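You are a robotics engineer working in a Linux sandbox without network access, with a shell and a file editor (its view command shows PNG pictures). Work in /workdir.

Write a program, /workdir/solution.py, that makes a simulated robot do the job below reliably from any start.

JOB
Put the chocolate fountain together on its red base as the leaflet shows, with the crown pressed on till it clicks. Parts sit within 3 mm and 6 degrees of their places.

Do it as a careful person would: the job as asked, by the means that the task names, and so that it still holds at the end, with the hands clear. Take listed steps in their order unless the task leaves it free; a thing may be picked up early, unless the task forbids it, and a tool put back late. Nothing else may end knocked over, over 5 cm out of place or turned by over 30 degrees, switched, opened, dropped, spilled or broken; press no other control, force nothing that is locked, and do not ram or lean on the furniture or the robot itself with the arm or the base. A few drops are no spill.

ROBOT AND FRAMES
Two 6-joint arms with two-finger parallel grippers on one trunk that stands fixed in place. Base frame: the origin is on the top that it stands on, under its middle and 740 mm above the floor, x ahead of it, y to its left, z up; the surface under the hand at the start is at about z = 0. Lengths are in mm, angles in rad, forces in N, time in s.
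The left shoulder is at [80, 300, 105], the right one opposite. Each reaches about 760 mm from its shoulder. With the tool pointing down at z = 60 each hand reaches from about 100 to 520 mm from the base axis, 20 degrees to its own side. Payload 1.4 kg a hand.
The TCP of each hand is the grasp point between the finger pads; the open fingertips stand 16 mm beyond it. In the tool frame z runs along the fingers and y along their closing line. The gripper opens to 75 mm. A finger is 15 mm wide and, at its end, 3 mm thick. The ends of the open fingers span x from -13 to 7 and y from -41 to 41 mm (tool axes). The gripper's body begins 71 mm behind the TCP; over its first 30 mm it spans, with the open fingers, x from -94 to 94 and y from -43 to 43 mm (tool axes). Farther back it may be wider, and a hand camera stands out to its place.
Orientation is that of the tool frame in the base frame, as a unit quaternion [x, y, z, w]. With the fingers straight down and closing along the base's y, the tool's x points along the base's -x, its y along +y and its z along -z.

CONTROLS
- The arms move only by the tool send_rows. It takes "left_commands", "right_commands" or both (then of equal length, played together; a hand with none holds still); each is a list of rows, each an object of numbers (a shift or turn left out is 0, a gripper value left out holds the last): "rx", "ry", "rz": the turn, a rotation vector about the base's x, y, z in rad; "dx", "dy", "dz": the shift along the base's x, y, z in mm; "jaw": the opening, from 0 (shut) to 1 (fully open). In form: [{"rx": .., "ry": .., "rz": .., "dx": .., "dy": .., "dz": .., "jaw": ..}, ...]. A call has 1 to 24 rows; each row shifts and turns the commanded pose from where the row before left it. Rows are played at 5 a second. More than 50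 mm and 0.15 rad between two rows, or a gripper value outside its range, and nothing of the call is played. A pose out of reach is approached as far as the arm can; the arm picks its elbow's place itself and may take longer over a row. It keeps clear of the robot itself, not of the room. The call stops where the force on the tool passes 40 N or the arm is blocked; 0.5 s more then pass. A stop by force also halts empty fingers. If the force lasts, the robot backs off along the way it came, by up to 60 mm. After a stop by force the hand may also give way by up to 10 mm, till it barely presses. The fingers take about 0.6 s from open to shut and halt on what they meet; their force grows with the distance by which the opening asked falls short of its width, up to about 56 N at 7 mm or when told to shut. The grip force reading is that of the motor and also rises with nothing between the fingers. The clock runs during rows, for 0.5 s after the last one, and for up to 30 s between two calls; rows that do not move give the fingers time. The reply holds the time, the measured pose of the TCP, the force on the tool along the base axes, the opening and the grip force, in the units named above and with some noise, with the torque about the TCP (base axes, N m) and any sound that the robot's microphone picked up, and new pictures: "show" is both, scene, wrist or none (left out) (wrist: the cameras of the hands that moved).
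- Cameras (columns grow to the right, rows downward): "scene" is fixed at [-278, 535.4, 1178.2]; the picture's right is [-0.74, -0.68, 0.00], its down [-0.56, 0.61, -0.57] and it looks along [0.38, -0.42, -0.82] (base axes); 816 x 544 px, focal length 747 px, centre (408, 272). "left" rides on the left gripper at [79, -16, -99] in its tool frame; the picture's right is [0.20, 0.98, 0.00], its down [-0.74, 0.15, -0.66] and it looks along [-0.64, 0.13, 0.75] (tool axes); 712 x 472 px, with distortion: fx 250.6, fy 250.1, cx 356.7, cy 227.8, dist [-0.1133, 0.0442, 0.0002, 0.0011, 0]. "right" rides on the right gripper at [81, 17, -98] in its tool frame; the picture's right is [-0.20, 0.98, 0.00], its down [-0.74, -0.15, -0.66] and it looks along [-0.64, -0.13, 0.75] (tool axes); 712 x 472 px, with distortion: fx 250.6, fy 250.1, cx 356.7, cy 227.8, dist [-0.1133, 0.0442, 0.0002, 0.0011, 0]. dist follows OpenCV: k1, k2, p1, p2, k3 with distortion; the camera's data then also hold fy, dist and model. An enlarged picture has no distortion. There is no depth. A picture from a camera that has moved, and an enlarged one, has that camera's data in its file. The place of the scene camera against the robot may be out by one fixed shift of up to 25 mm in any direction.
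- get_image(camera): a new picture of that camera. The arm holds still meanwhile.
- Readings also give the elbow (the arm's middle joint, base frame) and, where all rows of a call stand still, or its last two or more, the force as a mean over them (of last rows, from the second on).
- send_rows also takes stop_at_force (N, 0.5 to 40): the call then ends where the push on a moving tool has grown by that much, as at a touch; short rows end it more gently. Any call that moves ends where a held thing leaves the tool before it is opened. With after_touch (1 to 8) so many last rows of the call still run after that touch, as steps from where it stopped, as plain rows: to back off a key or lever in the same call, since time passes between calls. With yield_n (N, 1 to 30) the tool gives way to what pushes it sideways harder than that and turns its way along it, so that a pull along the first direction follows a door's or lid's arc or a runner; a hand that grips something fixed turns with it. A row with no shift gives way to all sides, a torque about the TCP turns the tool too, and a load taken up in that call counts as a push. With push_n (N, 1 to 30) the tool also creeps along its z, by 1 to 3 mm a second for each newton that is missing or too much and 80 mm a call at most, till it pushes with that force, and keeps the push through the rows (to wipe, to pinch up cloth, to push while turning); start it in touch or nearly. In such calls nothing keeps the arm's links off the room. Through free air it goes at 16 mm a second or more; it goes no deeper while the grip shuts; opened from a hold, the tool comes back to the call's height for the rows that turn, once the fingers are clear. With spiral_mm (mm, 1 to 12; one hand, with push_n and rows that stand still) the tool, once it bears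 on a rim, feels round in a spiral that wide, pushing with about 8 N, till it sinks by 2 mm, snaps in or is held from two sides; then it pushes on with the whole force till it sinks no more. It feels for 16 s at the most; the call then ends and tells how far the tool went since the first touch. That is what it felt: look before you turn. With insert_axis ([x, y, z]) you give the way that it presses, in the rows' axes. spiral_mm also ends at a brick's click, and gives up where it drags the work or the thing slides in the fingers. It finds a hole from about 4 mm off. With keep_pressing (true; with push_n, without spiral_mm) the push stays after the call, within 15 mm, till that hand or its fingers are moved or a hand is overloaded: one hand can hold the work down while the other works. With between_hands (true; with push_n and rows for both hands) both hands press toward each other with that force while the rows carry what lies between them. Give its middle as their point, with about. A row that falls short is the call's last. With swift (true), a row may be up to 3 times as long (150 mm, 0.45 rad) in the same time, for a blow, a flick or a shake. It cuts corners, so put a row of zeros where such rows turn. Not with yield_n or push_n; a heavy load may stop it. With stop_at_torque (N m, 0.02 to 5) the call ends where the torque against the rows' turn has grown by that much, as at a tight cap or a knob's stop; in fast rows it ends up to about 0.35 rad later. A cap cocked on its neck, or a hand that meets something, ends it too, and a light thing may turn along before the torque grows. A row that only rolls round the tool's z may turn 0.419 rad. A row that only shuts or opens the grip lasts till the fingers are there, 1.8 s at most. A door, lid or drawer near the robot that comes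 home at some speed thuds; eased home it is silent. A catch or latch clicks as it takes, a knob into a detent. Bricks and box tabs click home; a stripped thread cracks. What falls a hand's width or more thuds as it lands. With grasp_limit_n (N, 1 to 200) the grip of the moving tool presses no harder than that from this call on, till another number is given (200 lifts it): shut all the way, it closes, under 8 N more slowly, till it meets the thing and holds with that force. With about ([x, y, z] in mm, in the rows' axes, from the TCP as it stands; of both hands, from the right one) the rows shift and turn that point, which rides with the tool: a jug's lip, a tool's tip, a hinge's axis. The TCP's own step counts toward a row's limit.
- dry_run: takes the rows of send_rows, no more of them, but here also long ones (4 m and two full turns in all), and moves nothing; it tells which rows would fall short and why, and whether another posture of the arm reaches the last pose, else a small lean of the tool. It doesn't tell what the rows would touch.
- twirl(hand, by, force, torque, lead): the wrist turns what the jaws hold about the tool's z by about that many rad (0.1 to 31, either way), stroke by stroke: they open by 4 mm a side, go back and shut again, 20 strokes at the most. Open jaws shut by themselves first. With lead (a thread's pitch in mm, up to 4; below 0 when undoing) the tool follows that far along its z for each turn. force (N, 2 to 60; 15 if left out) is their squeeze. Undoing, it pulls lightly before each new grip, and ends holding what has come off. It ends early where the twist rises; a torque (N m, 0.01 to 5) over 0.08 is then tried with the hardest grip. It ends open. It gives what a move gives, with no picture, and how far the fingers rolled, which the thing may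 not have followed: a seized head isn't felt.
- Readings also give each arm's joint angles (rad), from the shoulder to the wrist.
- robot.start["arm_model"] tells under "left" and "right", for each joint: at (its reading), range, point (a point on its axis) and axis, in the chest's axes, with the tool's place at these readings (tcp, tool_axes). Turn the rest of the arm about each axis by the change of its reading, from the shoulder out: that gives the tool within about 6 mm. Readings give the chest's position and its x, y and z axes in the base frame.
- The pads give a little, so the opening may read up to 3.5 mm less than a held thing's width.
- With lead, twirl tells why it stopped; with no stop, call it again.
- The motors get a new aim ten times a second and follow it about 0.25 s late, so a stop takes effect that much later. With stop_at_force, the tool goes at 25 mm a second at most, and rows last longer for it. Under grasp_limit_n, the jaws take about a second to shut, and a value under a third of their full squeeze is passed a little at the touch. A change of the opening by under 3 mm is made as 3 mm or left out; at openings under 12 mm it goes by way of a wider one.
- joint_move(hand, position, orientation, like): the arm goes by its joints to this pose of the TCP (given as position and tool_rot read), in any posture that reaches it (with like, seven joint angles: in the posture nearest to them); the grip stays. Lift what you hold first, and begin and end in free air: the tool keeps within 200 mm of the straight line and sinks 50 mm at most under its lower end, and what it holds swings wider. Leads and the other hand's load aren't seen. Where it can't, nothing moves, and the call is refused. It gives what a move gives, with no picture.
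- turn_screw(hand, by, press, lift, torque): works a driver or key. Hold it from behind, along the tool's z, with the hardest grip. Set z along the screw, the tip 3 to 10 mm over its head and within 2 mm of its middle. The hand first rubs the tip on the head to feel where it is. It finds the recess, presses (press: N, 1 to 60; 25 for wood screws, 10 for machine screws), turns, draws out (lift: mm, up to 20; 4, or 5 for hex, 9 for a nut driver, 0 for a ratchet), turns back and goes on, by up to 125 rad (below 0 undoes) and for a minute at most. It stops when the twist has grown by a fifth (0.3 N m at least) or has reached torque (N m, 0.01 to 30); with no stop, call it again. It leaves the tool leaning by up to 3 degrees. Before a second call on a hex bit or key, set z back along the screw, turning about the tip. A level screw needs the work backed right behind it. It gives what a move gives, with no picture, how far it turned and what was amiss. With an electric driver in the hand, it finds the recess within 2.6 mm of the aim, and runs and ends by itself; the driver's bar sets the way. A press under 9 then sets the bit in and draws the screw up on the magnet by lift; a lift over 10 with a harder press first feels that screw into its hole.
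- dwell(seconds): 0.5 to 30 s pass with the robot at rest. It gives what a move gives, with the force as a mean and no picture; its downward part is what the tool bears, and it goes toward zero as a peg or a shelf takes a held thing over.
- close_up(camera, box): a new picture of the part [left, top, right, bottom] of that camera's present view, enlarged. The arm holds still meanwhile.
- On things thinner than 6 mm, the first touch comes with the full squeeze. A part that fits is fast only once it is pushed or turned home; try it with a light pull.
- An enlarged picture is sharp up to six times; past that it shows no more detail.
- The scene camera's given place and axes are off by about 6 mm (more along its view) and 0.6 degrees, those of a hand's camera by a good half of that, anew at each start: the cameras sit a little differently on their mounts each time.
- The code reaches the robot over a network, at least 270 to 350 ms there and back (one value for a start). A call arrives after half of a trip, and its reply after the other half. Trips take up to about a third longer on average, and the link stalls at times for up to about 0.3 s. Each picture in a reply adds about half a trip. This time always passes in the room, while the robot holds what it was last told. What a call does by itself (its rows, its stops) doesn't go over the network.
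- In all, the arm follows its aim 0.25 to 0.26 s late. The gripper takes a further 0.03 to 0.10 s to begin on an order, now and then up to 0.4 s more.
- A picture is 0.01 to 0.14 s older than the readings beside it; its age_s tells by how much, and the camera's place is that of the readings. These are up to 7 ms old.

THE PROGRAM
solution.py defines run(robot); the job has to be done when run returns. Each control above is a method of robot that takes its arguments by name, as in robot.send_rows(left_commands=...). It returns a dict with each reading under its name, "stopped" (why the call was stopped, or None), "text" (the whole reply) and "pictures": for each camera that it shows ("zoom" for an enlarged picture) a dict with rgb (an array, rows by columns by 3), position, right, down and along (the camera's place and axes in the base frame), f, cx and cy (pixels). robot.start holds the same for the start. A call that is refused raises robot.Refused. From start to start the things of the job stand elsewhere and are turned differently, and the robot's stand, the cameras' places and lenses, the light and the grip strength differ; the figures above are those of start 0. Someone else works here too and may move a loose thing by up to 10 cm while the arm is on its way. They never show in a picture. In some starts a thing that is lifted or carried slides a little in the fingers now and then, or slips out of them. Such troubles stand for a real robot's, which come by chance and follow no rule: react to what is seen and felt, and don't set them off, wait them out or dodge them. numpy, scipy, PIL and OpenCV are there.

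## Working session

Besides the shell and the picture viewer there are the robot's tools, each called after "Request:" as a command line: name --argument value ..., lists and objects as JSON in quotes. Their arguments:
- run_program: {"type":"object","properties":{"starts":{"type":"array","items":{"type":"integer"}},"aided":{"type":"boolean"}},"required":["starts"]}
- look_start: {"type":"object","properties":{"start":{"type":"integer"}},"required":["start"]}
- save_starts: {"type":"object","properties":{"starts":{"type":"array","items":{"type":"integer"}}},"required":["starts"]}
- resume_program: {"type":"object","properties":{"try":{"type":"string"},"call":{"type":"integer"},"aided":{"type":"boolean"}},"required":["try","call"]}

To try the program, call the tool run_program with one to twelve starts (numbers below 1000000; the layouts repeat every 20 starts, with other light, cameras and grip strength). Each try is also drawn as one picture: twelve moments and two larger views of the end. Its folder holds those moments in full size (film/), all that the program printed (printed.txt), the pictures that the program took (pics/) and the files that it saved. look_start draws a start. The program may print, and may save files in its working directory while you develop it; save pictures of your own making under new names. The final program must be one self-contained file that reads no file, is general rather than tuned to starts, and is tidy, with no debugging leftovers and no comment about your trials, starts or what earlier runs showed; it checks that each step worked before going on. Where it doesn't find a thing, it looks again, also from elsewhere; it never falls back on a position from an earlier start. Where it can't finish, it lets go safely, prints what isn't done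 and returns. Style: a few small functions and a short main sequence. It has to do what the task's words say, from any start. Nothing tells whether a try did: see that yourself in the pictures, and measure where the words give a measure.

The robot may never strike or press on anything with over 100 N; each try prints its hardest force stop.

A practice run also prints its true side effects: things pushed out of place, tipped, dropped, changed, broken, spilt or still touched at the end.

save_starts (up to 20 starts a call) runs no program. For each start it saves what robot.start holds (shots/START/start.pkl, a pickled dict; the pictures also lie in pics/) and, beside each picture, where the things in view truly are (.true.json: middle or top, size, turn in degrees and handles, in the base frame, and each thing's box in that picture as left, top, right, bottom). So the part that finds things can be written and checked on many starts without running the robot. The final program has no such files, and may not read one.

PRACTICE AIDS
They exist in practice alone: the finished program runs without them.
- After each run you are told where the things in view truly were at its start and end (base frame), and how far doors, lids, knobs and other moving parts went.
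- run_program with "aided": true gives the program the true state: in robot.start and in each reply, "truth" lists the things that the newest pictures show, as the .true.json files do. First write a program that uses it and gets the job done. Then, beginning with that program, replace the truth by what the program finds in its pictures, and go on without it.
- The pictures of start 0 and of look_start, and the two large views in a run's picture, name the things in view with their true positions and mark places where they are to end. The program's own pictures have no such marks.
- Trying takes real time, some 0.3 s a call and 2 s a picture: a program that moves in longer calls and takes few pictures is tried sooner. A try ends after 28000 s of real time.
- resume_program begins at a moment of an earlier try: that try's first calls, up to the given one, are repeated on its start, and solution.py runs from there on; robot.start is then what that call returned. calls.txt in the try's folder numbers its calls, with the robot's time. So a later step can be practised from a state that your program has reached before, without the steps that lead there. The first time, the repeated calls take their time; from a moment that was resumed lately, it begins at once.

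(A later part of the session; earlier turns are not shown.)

```bash
cd /workdir/dev; awk -F'[][]' '{n=$2+0} n>=0 && n<=90' ../runs/039_start1013/log.txt | grep -v "step" | cut -c1-210 | tail -130
```

```text
[34]     fit p13 r large tier q0.46 n40 t0.63 s16 sh0.67 ok d [ 7.3  5.5 -9.8 -0.5  0.7  0.2] sd [4.2 3.8 3. ] at [ 256.7 -149.7   -4.8]
[34]     fit p13 r tower q0.53 n37 t1.00 s3 sh0.67 ok d [-1.9 -1.9  3.2  0.  -0.3  0.2] sd [2.8 3.1 2.7] at [365.4  35.7   8.2]
[34]     fit p13 r first sleeve q0.58 n26 t1.00 s1 sh1.00 ok d [ 2.4  3.1 -2.2  0.  -0.  -0. ] sd [15.7 15.5  2.4] at [ 370.2 -114.1    2.8]
[34]     fit p13 r first sleeve q0.55 n26 t1.00 s1 sh1.00 ok d [ 3.9  0.  -2.4  0.  -0.  -0. ] sd [15.8 15.5  2.4] at [ 370.5 -188.8    2.6]
[34]     fit p13 r first sleeve q0.57 n25 t1.00 s6 sh1.00 ok d [25.8 25.3 -2.5  0.1 -0.   0.2] sd [15.7 15.5  2.4] at [ 370.4 -114.     2.5]
[35]     fit p14 r first sleeve q0.80 n174 t1.00 s3 sh1.00 ok d [-2.7 -2.6  2.   0.2 -0.3  0.1] sd [15.7 15.5  2.4] at [ 367.2 -116.4    7. ]
[35]     fit p14 r first sleeve q0.80 n175 t1.00 s3 sh1.00 ok d [-0.  -0.   2.   0.2 -0.3  0.1] sd [15.7 15.5  2.4] at [ 367.2 -116.4    7. ]
[35] FOUND first sleeve [ 367.8 -115.9    5. ] [-0.1 -0. ]
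[36]     fit p15 r second sleeve q0.79 n185 t1.00 s2 sh1.00 ok d [-3.9 -2.   2.1 -0.  -0.2  0. ] sd [15.5 15.3  2.3] at [ 366.4 -190.4    7.1]
[36]     fit p15 r second sleeve q0.79 n184 t1.00 s2 sh1.00 ok d [-0.  -0.   2.1 -0.  -0.2  0. ] sd [15.5 15.3  2.3] at [ 366.4 -190.4    7.1]
[36] FOUND second sleeve [ 367.5 -189.8    5. ] [-0.  0.]
[36] plan basin left [ 42.   29.1 -54.3] [330.5 450.5   5. ]
[38]   travelled right [ 240.1 -426.2  290. ] miss [-2.3  1.8 -2.9]
[39]   jaws left (62,) -> 62.1 0.1
[41]   travelled left [308.6 438.3 101.6] miss [-1.8 -1.9 -2.2]
[43]     fit p16 l basin q0.49 n241 t0.88 s1 sh1.00 ok d [ 0.7  2.7  0.9  0.2 -0.1  0. ] sd [4.1 4.  3.5] at [329.4 453.1   6. ]
[43]     fit p16 l crown q0.43 n52 t0.83 s1 sh1.00 ok d [ 1.4  1.  -0.4  0.1  0.  -0.1] sd [2.4 2.2 1.2] at [247.1 602.3   4.7]
[43]     fit p16 l small tier q0.43 n31 t0.95 s1 sh0.78 ok d [ 1.6  0.5 -0.3 -0.   0.1  0. ] sd [2.7 1.7 1.1] at [361.3 620.1   4.7]
[46]     fit p17 l basin q0.47 n273 t0.67 s1 sh0.94 ok d [-0.5  1.5 -0.1  0.1  0.1 -0. ] sd [2.3 1.6 1.2] at [327.8 451.5   4.9]
[46]     fit p17 l small tier q0.51 n45 t1.00 s8 sh0.47 ok d [-2.1  1.3  1.2 -0.   0.1  0.1] sd [2.5 1.3 0.9] at [358.2 619.1   6.2]
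[49]     fit p18 l basin q0.78 n174 t0.00 s1 sh1.00 ok d [ 0.1  0.1 -0.4  0.1 -0.1 -0. ] sd [2.1 1.6 1. ] at [329.  451.1   4.5]
[49]     fit p18 l crown q0.71 n19 t0.00 s1 sh0.13 ok d [-1.  -0.3  0.5 -0.   0.  -0. ] sd [1.8 1.5 0.6] at [245.9 600.2   5.5]
[50]   jaws left (0,) -> 32.7 56.0
[50] TAKE basin 32.7 [12.7 -0.  17.9] [ 0.  -0.2]
[53]     fit p19 l basin* q0.73 n130 t0.09 s0 sh0.81 ok d [ 0.5 -0.2  0.  -0.1 -0.2  0. ] sd [1.9 1.7 2.3] at [329.6 451.8  42.6]
[53]     fit p19 l basin* q0.73 n130 t0.09 s0 sh0.81 ok d [ 0.5 -0.2  0.  -0.1 -0.2  0. ] sd [2.2 1.9 5.9] at [329.6 451.8  42.6]
[53]     fit p19 l small tier q0.64 n18 t0.60 s1 sh0.17 ok d [ 0.7  0.1  1.   0.  -0.2  0. ] sd [2.5 1.3 1.5] at [360.9 619.9   6.1]
[53]     fit p19 l crown q0.40 n15 t0.00 s1 sh0.19 ok d [-0.5 -0.3  0.6  0.1 -0.1 -0. ] sd [1.5 1.5 0.7] at [246.2 600.3   5.6]
[53]  HOLD 32.7 [12.4 -0.1 18.1] [329.1 451.3  41.8] [0.1 0. ]
[58]   travelled left [279.1 203.7 163.4] miss [14.5 22.5  5.7]
[60]     fit p20 l base q0.68 n204 t0.00 s4 sh0.64 ok d [ 1.  -4.  -0.5 -0.6  0.  -0.1] sd [3.1 3.1 2.2] at [280.1 195.9  -0.5]
[60]     fit p20 l basin* q0.82 n146 t0.40 s0 sh0.81 ok d [ 0.5 -0.1 -0.1 -0.2  0.   0. ] sd [1.4 0.7 2. ] at [297.9 224.  147.7]
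[60]     fit p20 l basin* q0.81 n146 t0.40 s0 sh0.81 ok d [ 0.5 -0.1 -0.1 -0.2  0.   0. ] sd [1.8 1.2 5.8] at [297.9 224.  147.7]
[60]     fit p20 l tower q0.70 n57 t0.91 s1 sh0.43 ok d [ 1.2 -1.4 -0.8 -0.1 -0.  -0.1] sd [2.7 2.2 1.7] at [366.2  34.4   4.3]
[60]     fit p20 l auger q0.54 n29 t0.79 s1 sh0.57 ok d [ 1.1 -1.2 -0.4 -0.  -0.  -0.4] sd [2.9 1.7 1.6] at [366.9 -42.8   4.6]
[60]     fit p20 l middle tier q0.59 n56 t0.84 s0 sh0.59 ok d [ 0.2 -0.8 -0.7  0.   0.  -0. ] sd [2.2 1.8 1.5] at [249.5  -1.    4.3]
[60]     fit p20 l first sleeve q0.72 n48 t0.99 s1 sh1.00 ok d [ 0.1 -1.3 -0.9  0.  -0.  -0.1] sd [3.2 2.3 1.7] at [ 367.1 -117.2    4.1]
[60]     fit p20 l large tier q0.40 n11 t0.89 s1 sh0.21 ok d [-0.9 -0.8  0.7 -0.  -0.1 -0.1] sd [2.8 2.7 1.7] at [ 250.4 -153.4    5.6]
[60]  HOLD 32.4 [12.3 -0.2 18.4] [297.9 224.8 148.1] [-0.1 -0.8]
[63]   jaws right (75,) -> 75.1 0.1
[63]   side view right [ 92.4 -32.8 199.5] far 300 angle 105
[66]   travelled right [183.4  53.7 205.8] miss [-1.2 -3.3 -2.3]
[68]     fit p21 r basin* q0.26 n48 t0.62 s11 sh0.60 BAD d [-0.8  0.1 13.5  1.5 -0.9 -0.1] sd [5.2 7.8 4.5] at [283.1 198.7 156.6]
[68]     fit p21 r basin* q0.31 n64 t0.51 s7 sh0.68 ok d [-4.2 11.1 10.9  1.5  1.9  0.5] sd [5.3 7.9 7.6] at [273.  204.4 154. ]
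[68]     fit p21 r base q0.35 n64 t0.29 s65 sh1.00 BAD d [  7.6 -16.8   9.   -0.5  -0.7  -0.3] sd [3.6 2.5 3.8] at [298.2 192.    9. ]
[68]     fit p21 r tower q0.42 n55 t0.98 s63 sh1.00 BAD d [  3.6 -17.7   6.4   0.2  -0.6  -0.1] sd [3.5 2.9 3.1] at [380.8  25.7  11.3]
[68]     fit p21 r auger q0.21 n13 t0.96 s28 sh0.76 ok d [-5.  -9.5 -7.9  0.6  0.2 -0.6] sd [3.5 3.1 2.9] at [369.3 -51.9  -2.9]
[68]     fit p21 r base q0.34 n60 t0.28 s24 sh1.00 ok d [-14.4  -1.9   9.9   0.4  -0.3  -0.1] sd [10.5 10.1  2. ] at [299.7 203.1   9.9]
[68]     fit p21 r base q0.33 n59 t0.30 s35 sh1.00 ok d [-46.2  -1.8   9.7   0.4  -0.3   0. ] sd [10.5 10.2  2.1] at [300.  203.3   9.7]
[68]     fit p21 r base q0.26 n29 t0.86 s5 sh0.78 BAD d [10.8  0.3 -4.1 -0.1  0.2  0. ] sd [10.3 10.1  1.9] at [249.4 142.4  -4.1]
[68]     fit p21 r base q0.10 n18 t0.56 s1 sh0.77 BAD d [ 2.4  5.4  0.8  0.1  0.  -0. ] sd [10.3 10.1  2. ] at [210.4 170.    0.8]
[68] FINDSTACK False [281.3 199.6   0. ]
[69]     fit p22 l basin* q0.63 n118 t0.28 s48 sh1.00 BAD d [ 2.5 -0.6 -9.2  1.8 -0.3  0. ] sd [1.5 1.  2.7] at [282.1 200.2 145.8]
[69]     fit p22 l basin* q0.66 n123 t0.27 s6 sh1.00 ok d [ 2.5 -0.5 -9.2  1.8 -0.3 -0. ] sd [1.8 1.4 6.1] at [282.1 200.2 145.7]
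[69]     fit p22 l base q0.54 n125 t0.00 s3 sh0.64 ok d [-1.5 -0.2  3.5 -0.1  0.   0. ] sd [1.3 0.8 2.7] at [280.1 200.6   3.5]
[69]     fit p22 l tower q0.63 n16 t0.89 s1 sh0.21 ok d [-1.5  0.3  1.4 -0.  -0.   0. ] sd [2.5 0.9 1.5] at [367.4  38.    6.4]
[69]     fit p22 l middle tier q0.46 n46 t0.87 s0 sh1.00 ok d [ 0.2 -0.4  0.  -0.   0.   0. ] sd [2.1 1.4 1.5] at [251.1  -1.4   5. ]
[69]     fit p22 l large tier q0.47 n36 t0.91 s0 sh0.96 ok d [ 0.4 -0.1 -0.   0.   0.   0. ] sd [3.  2.2 1.6] at [ 255.  -155.     4.9]
[69]     fit p22 l auger q0.47 n11 t0.66 s0 sh0.41 ok d [-0.4  0.  -0.2 -0.   0.   0. ] sd [2.8 1.1 1.5] at [369.4 -41.4   4.6]
[69]     fit p22 l first sleeve q0.55 n13 t1.00 s0 sh0.64 ok d [ 0.2  0.  -0.5  0.   0.   0. ] sd [3.3 1.6 1.6] at [ 370.8 -116.2    4.5]
[70]     fit p23 l basin* q0.71 n158 t0.23 s0 sh1.00 ok d [ 0.7  0.2 -0.   0.  -0.  -0. ] sd [1.3 0.5 1.1] at [282.6 200.2 144.7]
[70]     fit p23 l basin* q0.71 n158 t0.23 s0 sh1.00 ok d [ 0.7  0.2 -0.   0.  -0.  -0. ] sd [1.7 1.1 5.5] at [282.6 200.2 144.7]
[70]     fit p23 l base q0.65 n178 t0.00 s2 sh0.58 ok d [-0.9  0.3  1.3 -0.1  0.1  0. ] sd [1.1 0.3 1.4] at [280.9 200.6   1.3]
[70]     fit p23 l tower q0.75 n35 t0.97 s2 sh0.23 ok d [-1.5  0.9  1.3 -0.   0.   0. ] sd [2.4 0.7 1.4] at [367.8  38.4   6.3]
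[70]     fit p23 l middle tier q0.56 n82 t0.85 s1 sh0.90 ok d [ 0.6 -0.1 -0.  -0.1  0.   0. ] sd [2.  1.3 1.4] at [251.5  -1.6   5. ]
[70]     fit p23 l large tier q0.57 n69 t0.89 s0 sh0.96 ok d [ 0.2  0.5  0.2  0.  -0.   0. ] sd [2.9 2.1 1.6] at [ 255.2 -154.4    5.2]
[70]     fit p23 l auger q0.62 n26 t0.72 s1 sh0.43 ok d [ 0.5  0.4  0.  -0.  -0.  -0.3] sd [2.8 1.1 1.4] at [370.2 -41.9   4.9]
[70]     fit p23 l first sleeve q0.77 n34 t1.00 s0 sh0.65 ok d [ 0.   0.2 -0.4 -0.  -0.   0. ] sd [3.2 1.5 1.5] at [ 370.7 -115.9    4.5]
[71]     fit p24 r basin* q0.08 n34 t0.38 s8 sh0.80 BAD d [-1.5  1.9  3.6  0.1 -0.2 -0.1] sd [2.8 1.4 1.4] at [279.9 200.4 148. ]
[71]     fit p24 r basin* q0.29 n110 t0.34 s7 sh0.71 BAD d [-0.7  3.3  9.3 -0.6  1.7  0.2] sd [3.  1.8 6.2] at [279.5 202.  153.7]
[71]     fit p24 r base q0.04 n10 t0.04 s2 sh0.47 BAD d [ 1.2 -1.3 -2.1 -0.1  0.   0. ] sd [2.8 1.4 2. ] at [283.1 199.6  -2. ]
[71]     fit p24 r basin* q0.08 n34 t0.38 s8 sh0.80 BAD d [-1.5  1.9  3.6  0.1 -0.2 -0.1] sd [2.8 1.4 1.4] at [279.9 200.4 148. ]
[71]     fit p24 r basin* q0.28 n85 t0.41 s4 sh0.57 BAD d [ 7.9  5.9 12.9  0.9 -0.7 -0.1] sd [7.3 6.9 9.1] at [283.8 209.8 157.3]
[71]   look h 144.7 off [-0.2  1. ] tilt [ 0.1 -0.3] -> h 144.4 off [0.3 1. ] tilt [ 0.  -0.3]  
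[72]     fit p25 r base q0.04 n16 t0.48 s1 sh0.92 BAD d [-1.9 -0.  -0.7 -0.   0.1  0.3] sd [2.8 1.4 2. ] at [279.9 198.3  -0.6]
[72]     fit p25 r basin* q0.06 n4 t0.45 s9 sh0.14 BAD d [-2.2  2.5  3.7  0.2 -0.   0.1] sd [2.8 1.4 1.5] at [278.9 200.4 148.2]
[72]     fit p25 r basin* q0.16 n16 t0.22 s8 sh0.20 BAD d [-4.   3.1 -6.9 -2.1 -1.   0.4] sd [3.  1.8 6.2] at [277.2 199.5 137.6]
[73]     fit p26 l base q0.68 n217 t0.00 s2 sh0.67 ok d [-0.5  0.4  1.  -0.   0.   0. ] sd [1.1 0.3 1.4] at [281.2 200.3   1. ]
[73]     fit p26 l tower q0.80 n37 t0.88 s2 sh0.22 ok d [-1.4  0.8  1.1 -0.  -0.   0. ] sd [2.4 0.7 1.4] at [367.9  38.2   6.1]
[73]     fit p26 l basin* q0.69 n83 t0.28 s0 sh0.53 ok d [ 0.4  0.  -0.1  0.   0.   0. ] sd [1.2 0.2 0.3] at [282.5 199.6 144. ]
[73]     fit p26 l basin* q0.70 n84 t0.27 s0 sh0.53 ok d [ 0.4  0.1 -0.1  0.   0.1  0. ] sd [1.5 1.  5.4] at [282.5 199.6 144. ]
[73]     fit p26 l middle tier q0.56 n63 t0.86 s0 sh0.66 ok d [-0.2  0.1  0.3 -0.  -0.   0. ] sd [2.  1.3 1.4] at [251.2  -0.9   5.3]
[73]     fit p26 l auger q0.60 n26 t0.67 s1 sh0.43 ok d [ 0.5  0.4 -0.  -0.  -0.  -0.2] sd [2.8 1.1 1.4] at [370.3 -41.9   4.8]
[73]     fit p26 l first sleeve q0.74 n34 t1.00 s0 sh0.65 ok d [ 0.8 -0.1 -0.6  0.  -0.  -0. ] sd [3.2 1.5 1.5] at [ 371.  -116.6    4.3]
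[73]     fit p26 l large tier q0.59 n23 t0.71 s0 sh0.29 ok d [0.2 0.5 0.3 0.  0.  0. ] sd [2.9 2.1 1.5] at [ 255.3 -154.4    5.3]
[77]   lowered (97, 12, 0.3, 9) True h 97.6 off [-0.2 -0.5] tilt [0.4 0.2] lag [-4.3 -1.  -2.2] F [ 0.5 -0.1  0.5]
[81]     fit p27 l base q0.73 n163 t0.14 s5 sh0.49 ok d [-0.5  1.3  0.9  0.1 -0.   0.1] sd [1.3 0.8 1.3] at [281.9 200.9   1. ]
[81]     fit p27 l basin* q0.79 n177 t0.09 s0 sh1.00 ok d [ 0.3  0.  -0.  -0.  -0.  -0. ] sd [1.2 0.5 1. ] at [281.3 199.7  95.8]
[81]     fit p27 l basin* q0.79 n177 t0.09 s0 sh1.00 ok d [ 0.3  0.  -0.  -0.  -0.   0. ] sd [1.6 1.1 5.5] at [281.3 199.7  95.8]
[81]     fit p27 l middle tier q0.57 n86 t0.82 s0 sh0.88 ok d [ 0.3  0.1  0.2 -0.  -0.   0. ] sd [2.  1.3 1.1] at [251.5  -1.3   5.2]
[81]     fit p27 l large tier q0.56 n65 t0.84 s0 sh0.89 ok d [0.1 0.4 0.3 0.  0.  0. ] sd [2.9 2.1 1.3] at [ 255.2 -154.4    5.2]
[82]     fit p28 r basin* q0.03 n15 t0.34 s0 sh0.69 BAD d [-0.  -0.2  0.   0.   0.  -0. ] sd [2.8 1.5 1.6] at [281.2 199.6  95.8]
[82]     fit p28 r basin* q0.14 n54 t0.63 s11 sh0.64 BAD d [ 2.  -2.6 14.4  2.5 -0.4 -0.3] sd [3.  1.8 6.3] at [284.3 199.3 110.2]
[82]     fit p28 r base q0.08 n17 t0.68 s2 sh0.45 BAD d [ 2.8  0.9 -1.4 -0.  -0.  -0.1] sd [2.8 1.4 2. ] at [282.8 202.2  -1.3]
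[82]     fit p28 r basin* q0.03 n15 t0.34 s0 sh0.69 BAD d [-0.  -0.2  0.   0.   0.  -0. ] sd [2.8 1.5 1.6] at [281.2 199.6  95.8]
[82]     fit p28 r basin* q0.48 n168 t0.62 s8 sh0.61 ok d [  7.3 -15.5  12.7  -0.   -0.5  -0.2] sd [7.3 6.9 9.1] at [297.1 193.7 108.5]
[82]   look h 96.1 off [-0.5  0.8] tilt [ 0.3 -0. ] -> h 108.4 off [13.5  8.2] tilt [ 0.4 -0.3]  
[85]     fit p29 l base q0.49 n139 t0.42 s2 sh0.64 ok d [ 1.6  0.6  2.1 -0.1  0.1  0. ] sd [2.9 2.8 3.7] at [283.  198.9   2.2]
[85]     fit p29 l basin* q0.08 n20 t0.53 s3 sh1.00 BAD d [-0.7 -0.3 -2.4 -0.8 -0.4 -0. ] sd [2.  2.6 2. ] at [287.5 197.8 100.5]
[85]     fit p29 l basin* q0.21 n50 t0.10 s7 sh1.00 BAD d [ -2.7   1.9 -11.1  -1.1  -0.4  -0. ] sd [2.2 2.8 5.8] at [287.8 200.8  91.7]
[85]     fit p29 l tower q0.02 n0 t0.00 s0 sh0.09 BAD d [ 0.   0.1 -0.  -0.   0.   0. ] sd [2.6 0.7 1.3] at [368.3  36.7   5. ]
[85]     fit p29 l middle tier q0.62 n99 t0.73 s0 sh0.85 ok d [ 0.5  0.2 -0.3 -0.   0.   0. ] sd [2.2 1.2 1.3] at [251.6  -1.4   4.7]
[85]     fit p29 l large tier q0.47 n47 t0.82 s0 sh0.70 ok d [ 0.8 -0.  -0.2  0.   0.   0. ] sd [3.  2.1 1.3] at [ 255.  -155.2    4.8]
[85]     fit p29 l auger q0.06 n2 t0.00 s0 sh0.37 BAD d [ 0.  -0.  -0.   0.  -0.   0.1] sd [2.9 1.  1.1] at [369.4 -41.9   4.8]
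[85]     fit p29 l first sleeve q0.05 n4 t0.23 s0 sh1.00 BAD d [-0.6  0.5  0.2  0.   0.   0. ] sd [3.3 1.4 1.3] at [ 370.2 -115.3    5. ]
[85]     fit p29 l basin* q0.08 n19 t0.51 s2 sh1.00 BAD d [ 0.5  1.5 -2.6 -0.4  0.1 -0. ] sd [1.8 2.6 1.9] at [289.6 198.1 100.3]
[85]     fit p29 l basin* q0.12 n28 t0.48 s6 sh1.00 BAD d [ 5.5 -6.   5.8 -3.3 -9.1 -0.3] sd [6.3 6.5 8.2] at [287.4 189.3 108.7]
[86]     fit p30 r basin* q0.41 n182 t0.63 s2 sh0.71 ok d [ 1.8 -0.9 -0.4 -0.2  0.2 -0. ] sd [3.  0.9 1.6] at [290.  198.  102.5]
[86]     fit p30 r basin* q0.44 n196 t0.64 s1 sh0.71 ok d [ 1.  -1.   0.2 -0.2 -0.1 -0. ] sd [3.2 1.4 6.3] at [289.5 197.3 103.2]
[86]     fit p30 r base q0.08 n21 t0.55 s3 sh0.53 BAD d [ 1.6  1.5 -2.1 -0.1  0.   0.2] sd [2.7 1.4 2. ] at [281.5 201.8  -2. ]
[87]     fit p31 l base q0.46 n147 t0.48 s1 sh0.68 ok d [-0.4 -0.1  0.3 -0.1  0.1  0. ] sd [1.2 0.3 1. ] at [281.1 199.9   0.4]
[87]     fit p31 l basin* q0.08 n19 t0.49 s3 sh0.94 BAD d [ 1.7  0.4  0.5  1.4 -1.2  0. ] sd [1.8 2.3 2.5] at [290.7 196.6 103.2]
[87]     fit p31 l basin* q0.23 n55 t0.11 s5 sh1.00 BAD d [  1.3   3.3 -11.8  -0.6  -0.7  -0. ] sd [2.1 2.5 6. ] at [292.5 198.9  90.9]
[87]     fit p31 l tower q0.06 n1 t0.00 s0 sh0.09 BAD d [-0.2 -0.3  0.1  0.  -0.  -0. ] sd [2.4 0.7 1. ] at [367.7  36.6   5.1]
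[87]     fit p31 l middle tier q0.58 n84 t0.72 s0 sh0.72 ok d [ 0.5  0.1 -0.1 -0.   0.   0. ] sd [2.1 1.2 1. ] at [251.4  -1.4   4.9]
[87]     fit p31 l auger q0.04 n2 t0.00 s0 sh0.36 BAD d [ 0.3  0.2 -0.2 -0.   0.   0.1] sd [2.9 1.  1.1] at [369.8 -41.9   4.6]
[87]     fit p31 l first sleeve q0.03 n3 t0.23 s1 sh0.97 BAD d [ 0.4  0.5 -0.9 -0.   0.   0. ] sd [3.3 1.4 1.2] at [ 370.8 -115.9    4. ]
[87]     fit p31 l large tier q0.50 n36 t0.86 s0 sh0.48 ok d [-0.1  0.5  0.   0.   0.   0. ] sd [3.  2.  1.2] at [ 254.8 -154.2    5. ]
[87]     fit p31 l basin* q0.08 n21 t0.50 s1 sh0.98 BAD d [ 0.6  1.3 -2.3 -0.4  0.7 -0. ] sd [1.8 2.3 2.5] at [290.6 198.  100.3]
[87]     fit p31 l basin* q0.08 n33 t0.27 s18 sh0.92 BAD d [ -6.1   2.  -34.    2.2   1.5   0.1] sd [6.3 6.4 8.4] at [286.6 203.5  68.6]
[88]     fit p32 l base q0.43 n115 t0.48 s1 sh0.78 ok d [-0.1 -0.2 -0.  -0.   0.  -0. ] sd [1.1 0.2 0.9] at [281.2 199.6   0.1]
[88]     fit p32 l basin* q0.25 n49 t0.13 s14 sh1.00 BAD d [-1.3 -1.3 -7.3 -0.8 -2.7 -0.1] sd [1.8 2.3 2.5] at [287.4 197.8  95.4]
[88]     fit p32 l basin* q0.25 n48 t0.13 s3 sh1.00 BAD d [ 1.3  0.7 -8.2 -0.4 -1.9 -0.1] sd [2.1 2.5 6. ] at [290.6 197.1  94.5]
[88]     fit p32 l middle tier q0.46 n41 t0.93 s1 sh0.86 ok d [ 0.9 -0.7 -0.6 -0.   0.  -0. ] sd [2.  1.2 1. ] at [251.1  -2.2   4.4]
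[88]     fit p32 l large tier q0.34 n23 t0.91 s0 sh0.86 ok d [-0.8  0.6  0.5  0.  -0.   0. ] sd [3.  2.  1.2] at [ 254.5 -153.6    5.5]
[88]     fit p32 l auger q0.03 n1 t0.00 s0 sh0.34 BAD d [ 0.  0. -0. -0.  0.  0.] sd [2.8 1.  1.1] at [369.5 -41.8   4.8]
[88]     fit p32 l first sleeve q0.03 n1 t0.19 s0 sh1.00 BAD d [ 0.2  0.2 -0.4 -0.   0.   0. ] sd [3.3 1.4 1.2] at [ 370.5 -115.9    4.5]
[88]     fit p32 l basin* q0.26 n50 t0.13 s14 sh1.00 BAD d [-1.4 -1.3 -7.3 -0.8 -2.7 -0.1] sd [1.8 2.3 2.5] at [287.3 197.8  95.4]
[88]     fit p32 l basin* q0.22 n41 t0.29 s5 sh1.00 BAD d [-7.9  8.8 -6.4 -0.7 -3.8 -0.1] sd [6.3 6.4 8.4] at [290.5 209.4  96.3]
[88] PUTBACK
```

```bash
cd /workdir/dev; awk -F'[][]' '{n=$2+0} n>=0 && n<=35' ../runs/039_start1013/log.txt | grep -E " r |right|FOUND|FORGET" | cut -c1-200 | head -90; awk -F'[][]' '{n=$2+0} n>=105 && n<=200' ../runs/039_start1013/log.txt | grep -E " r |right|FOUND|FORGET" | cut -c1-200 | head -50
```

```text
[1] ['stopped', 'text', 'time', 'left_position', 'left_tool_rot', 'left_wrist_force', 'left_moment', 'left_opening', 'left_grip_force', 'left_joint angles', 'left_elbow', 'right_position', 'right_tool
[8]   travelled right [ 279.9 -300.   265. ] miss [3.8 0.3 1.9]
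[10]     fit p2 r fingers q0.87 n268 t0.33 s1 sh0.99 ok d [-1.2  1.2  1.8  0.2 -0.1 -0. ] sd [4.  4.1 4.1] at [ 282.3 -298.6  267.7]
[12]   travelled right [ 240.1 -426.2  290. ] miss [-1.3  2.5 -2.5]
[17] FOUND base [283.1 197.9  -0. ] [-0. -0.]
[18] FOUND tower [366.2  33.9   5. ] [0. 0.]
[19] FOUND basin [332.7 448.7   5. ] [ 0. -0.]
[20] FOUND auger [367.2 -43.3   5. ] [-0. -0.]
[21] FOUND crown [250.4 598.6   5. ] [ 0. -0.]
[22] FOUND small tier [364.4 616.    5. ] [0. 0.]
[27] FOUND middle tier [246.3  -1.5   5. ] [0. 0.]
[28] FOUND large tier [ 246.7 -154.8    5. ] [0. 0.]
[32]   travelled right [ 244.9 -300.   220. ] miss [1.9 0.2 0.9]
[34]     fit p13 r auger q0.37 n23 t0.94 s2 sh1.00 ok d [18.8 -1.4 -4.7  0.1  0.5 -2.9] sd [26.  19.3 18.3] at [381.3 -47.7   0.3]
[34]     fit p13 r large tier q0.46 n40 t0.63 s16 sh0.67 ok d [ 7.3  5.5 -9.8 -0.5  0.7  0.2] sd [4.2 3.8 3. ] at [ 256.7 -149.7   -4.8]
[34]     fit p13 r tower q0.53 n37 t1.00 s3 sh0.67 ok d [-1.9 -1.9  3.2  0.  -0.3  0.2] sd [2.8 3.1 2.7] at [365.4  35.7   8.2]
[34]     fit p13 r first sleeve q0.58 n26 t1.00 s1 sh1.00 ok d [ 2.4  3.1 -2.2  0.  -0.  -0. ] sd [15.7 15.5  2.4] at [ 370.2 -114.1    2.8]
[34]     fit p13 r first sleeve q0.55 n26 t1.00 s1 sh1.00 ok d [ 3.9  0.  -2.4  0.  -0.  -0. ] sd [15.8 15.5  2.4] at [ 370.5 -188.8    2.6]
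[34]     fit p13 r first sleeve q0.57 n25 t1.00 s6 sh1.00 ok d [25.8 25.3 -2.5  0.1 -0.   0.2] sd [15.7 15.5  2.4] at [ 370.4 -114.     2.5]
[35]     fit p14 r first sleeve q0.80 n174 t1.00 s3 sh1.00 ok d [-2.7 -2.6  2.   0.2 -0.3  0.1] sd [15.7 15.5  2.4] at [ 367.2 -116.4    7. ]
[35]     fit p14 r first sleeve q0.80 n175 t1.00 s3 sh1.00 ok d [-0.  -0.   2.   0.2 -0.3  0.1] sd [15.7 15.5  2.4] at [ 367.2 -116.4    7. ]
[35] FOUND first sleeve [ 367.8 -115.9    5. ] [-0.1 -0. ]
[130]   jaws right (75,) -> 75.1 0.0
[130]   side view right [ 319.1 -142.3  199.6] far 350 angle 90
[134]   travelled right [322.4 -16.8 205.9] miss [-1.1 -2.5 -1.4]
[136]     fit p38 r basin* q0.35 n63 t0.65 s13 sh0.68 ok d [ -4.  -13.1  13.7  -1.2  -1.6  -1. ] sd [4.  6.2 5.2] at [296.9 202.1 152.9]
[136]     fit p38 r basin* q0.34 n62 t0.66 s8 sh0.68 ok d [ -4.5 -12.7  13.9  -0.8  -1.9  -1.1] sd [4.2 6.3 8. ] at [296.5 201.6 153.1]
[136]     fit p38 r tower q0.41 n57 t1.00 s2 sh0.74 ok d [ 1.4  0.9  0.7  0.3 -0.   0.1] sd [2.7 1.9 1.9] at [369.   43.8   5.7]
[136]     fit p38 r base q0.46 n72 t0.28 s6 sh1.00 ok d [ 2.6  2.8 -2.1  0.  -0.1  0.2] sd [3.  1.3 1.7] at [282.  207.9  -2. ]
[136]     fit p38 r auger q0.37 n23 t0.92 s11 sh0.39 ok d [ 1.7 -0.   1.5  0.1  0.2 -0.7] sd [1.4 0.9 1.6] at [371.7 -34.2   6.3]
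[138]     fit p40 r basin* q0.50 n186 t0.37 s7 sh0.69 ok d [-5.5 -0.2  1.   0.2  0.2  0.1] sd [2.7 0.9 0.8] at [284.6 199.6 140.2]
[138]     fit p40 r basin* q0.51 n189 t0.37 s4 sh0.69 ok d [-5.6 -0.2  1.   0.2  0.3  0.1] sd [2.9 1.4 6.1] at [284.6 199.6 140.2]
[138]     fit p40 r base q0.55 n144 t0.00 s4 sh0.52 ok d [-1.   1.3  0.1  0.1  0.1  0. ] sd [2.7 0.8 1.6] at [283.2 203.5   0.2]
[138]     fit p40 r tower q0.97 n36 t0.00 s0 sh0.05 ok d [-0.1  0.2  0.1  0.  -0.   0. ] sd [1.5 0.6 1.4] at [371.2  42.2   5. ]
[139]     fit p41 r base q0.49 n207 t0.30 s2 sh1.00 ok d [ 1.5  0.7 -0.7  0.  -0.2  0. ] sd [2.6 0.7 1.5] at [283.8 205.8  -0.5]
[139]     fit p41 r tower q0.67 n108 t1.00 s1 sh0.29 ok d [ 0.4  0.2 -0.4  0.1 -0.  -0. ] sd [1.5 0.6 1.4] at [371.2  42.7   4.4]
[139]     fit p41 r basin* q0.53 n33 t0.08 s3 sh0.12 ok d [-0.7  0.6  0.4 -0.1  0.1  0. ] sd [2.6 0.7 0.7] at [284.4 204.1 139.6]
[139]     fit p41 r basin* q0.53 n53 t0.66 s69 sh0.37 BAD d [ -1.    0.9 -18.2  -1.3  11.5   0.2] sd [2.8 1.3 6.1] at [284.  203.9 120.9]
[146]     fit p43 r basin* q0.52 n226 t0.73 s4 sh0.76 ok d [-4.4 -1.1  1.2  0.   0.1 -0. ] sd [2.6 0.8 1. ] at [285.3 199.7  97.5]
[146]     fit p43 r basin* q0.52 n226 t0.73 s3 sh0.77 ok d [-4.3 -1.1  1.2  0.   0.2  0. ] sd [2.8 1.4 6.1] at [285.3 199.7  97.4]
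[146]     fit p43 r base q0.58 n155 t0.20 s1 sh0.54 ok d [-0.   0.7 -0.2  0.   0.   0. ] sd [2.6 0.7 1.5] at [284.  204.3  -0.1]
[146]     fit p43 r tower q0.62 n31 t0.00 s0 sh0.07 ok d [ 0.1 -0.1 -0.1  0.  -0.  -0. ] sd [1.4 0.6 1.4] at [371.6  42.4   4.8]
[163]     fit p45 r basin* q0.50 n218 t0.73 s4 sh0.71 ok d [-4.2 -1.1  1.4  0.   0.1 -0. ] sd [2.6 0.8 1. ] at [285.5 200.8  81.5]
[163]     fit p45 r basin* q0.51 n220 t0.74 s3 sh0.71 ok d [-4.3 -1.1  1.4  0.   0.1  0. ] sd [2.8 1.4 6.2] at [285.5 200.8  81.5]
[163]     fit p45 r base q0.54 n109 t0.42 s0 sh0.42 ok d [ 0.4  0.3 -0.4  0.   0.1 -0. ] sd [2.6 0.7 1.5] at [284.4 204.6  -0.3]
[163]     fit p45 r tower q0.56 n36 t0.32 s1 sh0.09 ok d [ 0.3 -0.5 -0.4  0.  -0.  -0. ] sd [1.4 0.6 1.4] at [372.   42.6   4.5]
[171]     fit p46 r basin q0.43 n262 t0.85 s6 sh0.98 ok d [-4.2 -1.9  1.1  0.1  0.1 -0. ] sd [2.6 0.8 3.2] at [286.6 199.9  71.2]
[171]     fit p46 r base q0.53 n120 t0.68 s1 sh0.48 ok d [ 1.4 -0.3 -0.3 -0.1 -0.  -0. ] sd [2.6 0.7 1.5] at [285.  205.5  -0.2]
[171]     fit p46 r tower q0.63 n77 t0.43 s2 sh0.17 ok d [ 0.6 -0.7 -0.4  0.  -0.   0. ] sd [1.4 0.5 1.4] at [372.2  42.9   4.4]
[172] plan auger right [36.  30.3 66. ] [372.5 -34.8   5. ]
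[175]   jaws right (52,) -> 52.1 0.0
[178]   travelled right [302.1 -75.9 107.7] miss [-3.6 -2.4 -3.2]
[181]     fit p48 r tower q0.37 n35 t1.00 s7 sh0.60 ok d [ 2.9 -6.  -3.5 -0.2  0.2 -0.8] sd [3.6 3.  4.5] at [376.5  38.1   1.3]
[181]     fit p48 r middle tier q0.38 n51 t0.73 s2 sh0.65 ok d [ 0.3 -0.8  0.4 -0.1 -0.1  0.1] sd [1.5 1.2 1. ] at [255.5   4.3   5.4]
[181]     fit p48 r first sleeve q0.52 n44 t0.93 s13 sh1.00 ok d [ 3.7 -1.7  0.1 -0.3  0.1  0.4] sd [1.6 1.  1. ] at [ 378.6 -109.4    4.9]
[181]     fit p48 r second sleeve q0.51 n42 t0.96 s3 sh1.00 ok d [ 0.9 -1.4  0.1 -0.1  0.1  0.1] sd [1.6 1.2 0.9] at [ 377.7 -184.4    5.2]
[181]     fit p48 r auger q0.36 n39 t0.99 s1 sh1.00 ok d [-0.4  0.5  0.5 -0.1 -0.  -0.4] sd [2.2 1.6 0.8] at [372.6 -34.2   5.5]
[181]     fit p48 r base q0.33 n20 t0.66 s18 sh0.38 ok d [ 2.   3.9 -3.7 -0.1  0.   0.1] sd [1.8 1.9 1. ] at [285.7 208.8  -3.6]
[181]     fit p48 r basin q0.37 n29 t0.13 s6 sh0.62 ok d [-0.2 -2.5 -0.   0.1  0.1 -0.1] sd [1.8 2.  0.8] at [286.6 201.8  69.6]
[181]     fit p48 r large tier q0.54 n46 t0.35 s6 sh0.25 ok d [-0.  -0.4  1.2 -0.1  0.2  0.2] sd [0.7 0.8 0.8] at [ 259.2 -148.9    6.2]
[184]     fit p49 r tower q0.51 n142 t1.00 s3 sh0.65 ok d [-0.5  0.6  0.4 -0.2 -0.1  0.1] sd [1.7 1.1 1.6] at [371.6  42.9   5.2]
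[184]     fit p49 r auger q0.59 n141 t0.96 s2 sh0.74 ok d [-1.4 -0.4  0.8 -0.2  0.   0.7] sd [2.1 1.6 0.8] at [372.4 -34.8   5.9]
[184]     fit p49 r first sleeve q0.58 n76 t0.96 s4 sh0.52 ok d [-1.3  0.1  0.2 -0.1 -0.1 -0.1] sd [1.2 0.6 0.8] at [ 373.6 -109.9    5. ]
[187]     fit p50 r tower q0.50 n132 t1.00 s0 sh0.65 ok d [ 0.3  0.2  0.  -0.   0.  -0. ] sd [1.4 0.8 1.2] at [372.5  42.9   4.8]
[187]     fit p50 r auger q0.59 n141 t0.94 s1 sh0.73 ok d [-1.1 -0.   0.5 -0.1  0.1  0.5] sd [1.9 1.5 0.7] at [372.6 -34.4   5.7]
[187]     fit p50 r first sleeve q0.61 n66 t0.98 s2 sh0.45 ok d [-0.1  0.  -0.3 -0.1  0.  -0.1] sd [0.9 0.6 0.7] at [ 374.5 -109.6    4.4]
[192]   jaws right (0,) -> 21.6 56.2
[195]     fit p51 r auger* q0.50 n106 t0.94 s0 sh0.72 ok d [-1.2  0.5  0.8  0.7  0.3  2.2] sd [ 2.2  2.  15.2] at [373.4 -32.6  47.1]
[195]     fit p51 r tower q0.52 n141 t1.00 s5 sh0.73 ok d [-0.2  1.1  0.3 -0.1 -0.   0.1] sd [1.5 0.8 1.4] at [371.6  43.6   5.1]
[195]     fit p51 r auger* q0.49 n106 t0.94 s1 sh0.72 ok d [-1.2  0.5  0.8  0.6  0.3  1.6] sd [1.9 1.7 2.3] at [373.9 -33.3  46.8]
[195]     fit p51 r auger* q0.49 n105 t0.94 s0 sh0.72 ok d [-1.2  0.5  0.8  0.6  0.3  2.2] sd [ 2.2  2.  15.2] at [373.9 -33.4  46.8]
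[195]     fit p51 r first sleeve q0.70 n34 t0.71 s2 sh0.22 ok d [-0.1 -0.4 -0.7 -0.   0.1 -0.1] sd [1.  0.6 1. ] at [ 374.5 -110.1    4. ]
```

```bash
cd /workdir/dev; cat p2_view.py
```

```text
# ---------------------------------------------------------------- pictures

def colour_cast(rgb):
    """A camera's gains of red, green and blue, from the whitest part of a picture that isn't burnt out."""
    colours = cv2.blur(rgb, (5, 5)).reshape(-1, 3) + 4.0
    colours = colours[colours.max(1) < 250]
    whitest = colours[colours.min(1) >= np.quantile(colours.min(1), 0.88)]
    return np.median(whitest / whitest[:, 1:2], 0)


class View:
    """One picture, with the camera's lens and what is measured in it."""

    def __init__(self, picture, cast=1.0):
        self.rgb, self.cast = picture["rgb"], cast
        self.image = cv2.GaussianBlur(22 * np.sqrt(self.rgb.astype(np.float32) + 12), (0, 0), 0.8)
        self.focal = np.array([picture["f"], picture.get("fy", picture["f"])])
        self.centre = np.array([picture["cx"], picture["cy"]])
        self.distortion = picture.get("dist", np.zeros(5))
        self.size = np.array(self.rgb.shape[1::-1])
        axes = np.column_stack([picture["right"], picture["down"], picture["along"]])
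        self.given = frame(Rotation.from_matrix(axes).as_matrix(), picture["position"])
        self.maps = {}

    def project(self, P):
        k1, k2, p1, p2, _ = self.distortion
        depth = np.maximum(P[..., 2], 1.0)
        a, b = P[..., 0] / depth, P[..., 1] / depth
        r2 = np.minimum(a * a + b * b, 4)
        gain = 1 + r2 * (k1 + k2 * r2) + 2 * (p1 * b + p2 * a)
        return np.stack([a * gain + p2 * r2, b * gain + p1 * r2], -1) * self.focal + self.centre

    def trace(self, P, D):
        """Pixels of outline points given in the camera's frame, and the normals there."""
        uv = self.project(P)
        along = unit(self.project(P + 0.05 * D) - uv)
        return uv, along[..., ::-1] * [-1, 1]

    def inside(self, uv):
        return ((uv > 3) & (uv < self.size - 4)).all(-1)

    def box(self, P):
        """A box in the picture's proportions round points given in the camera's frame."""
        uv = np.clip(self.project(P), 0, self.size)
        low, high = uv.min(0) - 9, uv.max(0) + 9
        half = self.size / 2 * np.clip(((high - low) / self.size).max(), 1 / 5, 1)
        middle = np.clip((low + high) / 2, half, self.size - half)
        return [int(round(x)) for x in (*(middle - half), *(middle + half))]

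    def pixels(self, uv):
        ij = np.clip(np.round(uv), 0, self.size - 1).astype(int)
        return ij[..., 1], ij[..., 0]

    def sample(self, uv):
        return cv2.remap(self.image, uv.astype(np.float32), None, cv2.INTER_LINEAR, borderMode=cv2.BORDER_REPLICATE)

    def colour(self, name):
        if name not in self.maps:
            smooth = cv2.GaussianBlur(self.rgb.astype(np.float32), (0, 0), 1.2) + 4
            r, g, b = np.moveaxis(smooth / self.cast, 2, 0)
            self.maps["red"] = np.clip(2 * (r / (g + b) - 0.95), 0, 1)
            self.maps["pale"] = np.clip(2 - np.abs(np.log(r / g)) / 0.11, 0, 1) * np.clip(g / 30 - 1, 0, 1)
            self.maps["dark"] = np.clip(2 - g / 70, 0, 1)
        return self.maps[name]

    def edge_map(self, slack):
        """For 8 directions: how much of an edge lies within slack pixels, beyond what clutter would give."""
        if slack not in self.maps:
            gx, gy = (cv2.Sobel(self.image, -1, *d, scale=1 / 8) for d in ((1, 0), (0, 1)))
            xx, yy, xy = (gx * gx).sum(2), (gy * gy).sum(2), (gx * gy).sum(2)
            slope, angle = np.sqrt(xx + yy), np.arctan2(2 * xy, xx - yy)
            ridge = np.clip(2 * slope / (cv2.blur(slope, (7, 7)) + 1) - 1.6, 0, 1) * slope / (slope + 4)
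            disc = cv2.getStructuringElement(cv2.MORPH_ELLIPSE, (2 * slack + 1,) * 2)
            layers = []
            for k in range(8):
                layer = cv2.dilate(ridge * np.clip(2 * np.cos(angle - k * np.pi / 4) - 0.8, 0, 1), disc)
                layer = cv2.GaussianBlur(layer, (0, 0), 0.5 + slack / 2)
                layers.append(layer - 0.7 * cv2.blur(layer, (12 * slack + 19,) * 2))
            self.maps[slack] = np.stack(layers, -1)
        return self.maps[slack]

    def tint(self, shape, T, P, size=0.7):
        """Share of the shape's own colour along its outline drawn at another size, for one pose or many."""
        uv = self.project(moved(T, size * P[::3] + (1 - size) * shape.middle))
        return (self.colour(shape.colour)[self.pixels(uv)] * self.inside(uv)).mean(-1)

    def likeness(self, shape, T, outline, slack):
        """Rough score of an outline at many poses."""
        P, D, W = outline
        uv, n = self.trace(moved(T, P), spun(T, D))
        direction = np.round(np.arctan2(n[..., 1], n[..., 0]) * 8 / np.pi).astype(int) % 8
        edges = self.edge_map(slack)[(*self.pixels(uv), direction)] * self.inside(uv)
        return edges @ W / W.sum() + 0.3 * np.minimum(self.tint(shape, T, P), 0.6)

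    def nearest_edges(self, uv, n, reach):
        """Offset along n of the best colour step near each pixel, and how clear that step is."""
        s = 0.5 * np.arange(-int(2 * reach) - 3, int(2 * reach) + 4)
        across, along = uv[:, None] + s[:, None] * n[:, None], n[:, None, ::-1] * [1, -1]
        left, mid, right = (self.sample(across + k * along) for k in (-2, 0, 2))
        mean = (left + mid + right) / 3
        step = np.linalg.norm(mean[:, 2:] - mean[:, :-2], axis=2)
        askew = np.linalg.norm(right - left, axis=2)[:, 2:-2] / 4
        low, top, high, s = step[:, :-2], step[:, 1:-1], step[:, 2:], s[2:-2]
        clear = top ** 2 / (top ** 2 + 12 + 8 * askew ** 2) * ((top >= low) & (top > high))
        best = np.arange(len(uv)), (clear * top ** 0.25 * np.exp(-(s / reach) ** 2)).argmax(1)
        shift = 0.25 * (high - low)[best] / np.maximum((2 * top - low - high)[best], 1e-6)
        return s[best[1]] + shift.clip(-0.5, 0.5), clear[best]


def visible_outline(view, shape, T, others, spacing=5):
    """Outline of a shape at pose T in the camera's frame, without what is hidden; also the share that shows."""
    eye = inv(T)[:3, 3]
    P, D, W = shape.outline(eye, spacing * np.linalg.norm(eye - shape.middle) / view.focal[0])
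    shows = ~shape.hides(eye, P)
    whole, seen = W[shows].sum(), moved(T, P)
    shows &= view.inside(view.project(seen)) & (seen[:, 2] > 20)
    for solid, place in others:
        back = inv(place)
        shows[shows] = ~solid.hides(back[:3, 3], moved(back, seen[shows]))
    return (P[shows], D[shows], W[shows]), W[shows].sum() / max(whole, 1)


def thinned(outline, count):
    keep = np.unique(np.linspace(0, len(outline[0]) - 1, count).astype(int))
    return tuple(a[keep] for a in outline)


def pixel_rates(view, T, outline):
    """Pixels and normals of an outline, and how far it moves along them for each component of a twist."""
    P = moved(T, outline[0])
    uv, n = view.trace(P, spun(T, outline[1]))
    G = np.stack([((view.project(P + 0.05 * e) - uv) * n).sum(1) / 0.05 for e in np.eye(3)], 1)
    return uv, n, np.hstack([G, np.cross(P - T[:3, 3], G)])


def rough_guesses(view, shape, T, cov, outline):
    """A few likely twists of the pose T, from random trials drawn ever closer round the best ones."""
    outline = thinned(outline, 110)
    rates = pixel_rates(view, T, outline)[2]
    motion, prior = rates.T @ rates / len(rates), np.linalg.inv(cov)
    blur = 2 * np.sqrt(np.trace(motion @ cov))
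    guesses, random = np.zeros((1, 6)), np.random.default_rng(0)
    while blur > 0.8:
        count = 2500 if blur > 16 else 600
        root = np.linalg.cholesky(np.linalg.inv(0.7 * prior + motion / blur ** 2))
        trials = np.resize(guesses, (count, 6)) + random.normal(size=(count, 6)) @ root.T
        trials[:len(guesses)] = guesses
        score = view.likeness(shape, nudged(T, trials), outline, 4 if blur > 8 else 2 if blur > 2.5 else 1)
        score -= 0.002 * ((trials @ prior) * trials).sum(1)
        guesses, blur = trials[np.argsort(-score)[:12]], min(blur * 0.55, 15) if blur < 60 else blur * 0.4
    distinct = [guesses[0]]
    for guess in [*guesses[1:], np.zeros(6)]:
        if min(np.abs(rates @ (guess - other)).mean() for other in distinct) > 1.0:
            distinct.append(guess)
    return distinct[:3]


class Fit:
    """A shape's pose in the camera's frame, drawn onto the picture's edges from a first guess."""

    def __init__(self, view, shape, T, cov, others, twist):
        prior, self.quality, self.merit = np.linalg.inv(cov), 0.0, -1.0
        scale = view.focal[0] / np.linalg.norm(moved(T, shape.middle[None]))
        grain = np.hypot(0.6, 0.15 * scale)
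        for k, reach in enumerate(grain * np.array([6, 5, 4, 3, 3, 2.5, 2.5])):
            self.pose = nudged(T, twist)
            if k in (0, 3):
                outline, self.share = visible_outline(view, shape, self.pose, others, 4)
            if len(outline[0]) < 10:
                return
            uv, n, rates = pixel_rates(view, self.pose, outline)
            offset, clear = view.nearest_edges(uv, n, reach)
            weight = outline[2] * clear / (1 + (offset / (0.45 * reach)) ** 2) ** 2
            trust = weight * min(1, 50 / outline[2].sum()) / (0.8 * grain) ** 2
            self.information = rates.T @ (rates * trust[:, None])
            twist = twist + np.linalg.solve(self.information + prior, rates.T @ (trust * offset) - prior @ twist)
        self.pose, self.support = nudged(T, twist), weight.sum()
        self.tint = view.tint(shape, self.pose, outline[0])
        self.quality = self.support / outline[2].sum() + 0.1 * (shape.colour == "red" and self.tint > 0.85)
        self.surprise = twist @ prior @ twist
        self.merit = self.quality + 0.3 * min(self.tint, 0.4) - 0.004 * self.surprise
        self.likeness = self.quality + 0.5 * min(self.tint - shape.tint, 0)

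    def good(self, least=0.3):
        return self.quality > least and self.support > 8 and self.surprise < 40


def best_fit(view, shape, T, cov, others):
    """The best fit near pose T, or None if the shape is not in view there."""
    outline, _ = visible_outline(view, shape, T, others)
    if outline[2].sum() < 12:
        return None
    fits = [Fit(view, shape, T, cov, others, twist) for twist in rough_guesses(view, shape, T, cov, outline)]
    return max(fits, key=lambda fit: fit.merit)


def likely_places(view, camera, shape, height, count=4):
    """Poses in the work area at which the shape, upright at that height, best matches the picture."""
    eye, back = camera[:3, 3], inv(camera)
    poses, scores = [np.zeros((0, 4, 4))], [[]]
    for far in np.arange(max(70, shape.radius + 20), 520, 4.0):
        a = np.arange(-np.pi, np.pi, 3.5 / far)
        places = np.column_stack([eye[0] - far * np.cos(a), eye[1] - far * np.sin(a), height + 0 * a])
        middle = moved(back, places + shape.middle)
        ok = view.inside(view.project(middle)) & (middle[:, 2] > 40) & in_work_area(places)
        for yaw in shape.turns if ok.any() else []:
            local = np.array([far * np.cos(yaw), -far * np.sin(yaw), eye[2] - height])
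            P, D, W = shape.outline(local, 4 * np.linalg.norm(local) / view.focal[0])
            shows = ~shape.hides(local, P)
            poses.append(frame(turn((a[ok, None] + yaw) * UP), places[ok]))
            scores.append(view.likeness(shape, back @ poses[-1], thinned((P[shows], D[shows], W[shows]), 70), 2))
    poses, best = np.concatenate(poses)[np.argsort(-np.concatenate(scores))], []
    while len(poses) and len(best) < count:
        best.append(poses[0])
        poses = poses[np.linalg.norm(poses[:, :3, 3] - poses[0, :3, 3], axis=1) > 30]
    return best


def in_work_area(P):
    return ((P[..., :2] > WORK_AREA[0]) & (P[..., :2] < WORK_AREA[1])).all(-1)
```

```bash
cd /workdir/runs; grep -c "FINDSTACK False" 0[23]*/log.txt 2>/dev/null | grep -v ":0" | tail -40; echo; ls -d 0[23]*/log.txt | wc -l; cat /workdir/dev/w_far.py
```

```text
039_start1013/log.txt:1

102
import sys; sys.path.insert(0,'/workdir/dev')
import harness; from harness import S, np
SNAP,SIZES,MODE='/workdir/runs/034_start1007/snap_2.pkl',(55,70),'carry'
def main(robot):
    W,jobs,_=harness.restore(SNAP,robot); state={}
    take,ch=S.take,S.check_hold
    def high(job): return job._replace(grip=job.grip+state.get('size',0))
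    S.take=lambda W,job,g: take(W,high(job),g)
    def lie(job):
        size=state.pop('size',0)
        if size: job.part.pose=S.raised(job.part.pose,size); harness.say('PRINT LIE',job.part.name,size)
    def ch2(W,job):
        ch(W,high(job))
        if MODE=='carry': lie(job)
    S.check_hold=ch2
    th=S.Fitting.thread
    def th2(F,*a): lie(F.job); th(F,*a)
    S.Fitting.thread=th2
    for job,size in zip(jobs[1:3],SIZES):
        state.update(size=size); print(job.part.name,S.assemble(W,job))
def run(robot): harness.go(robot,main)
```

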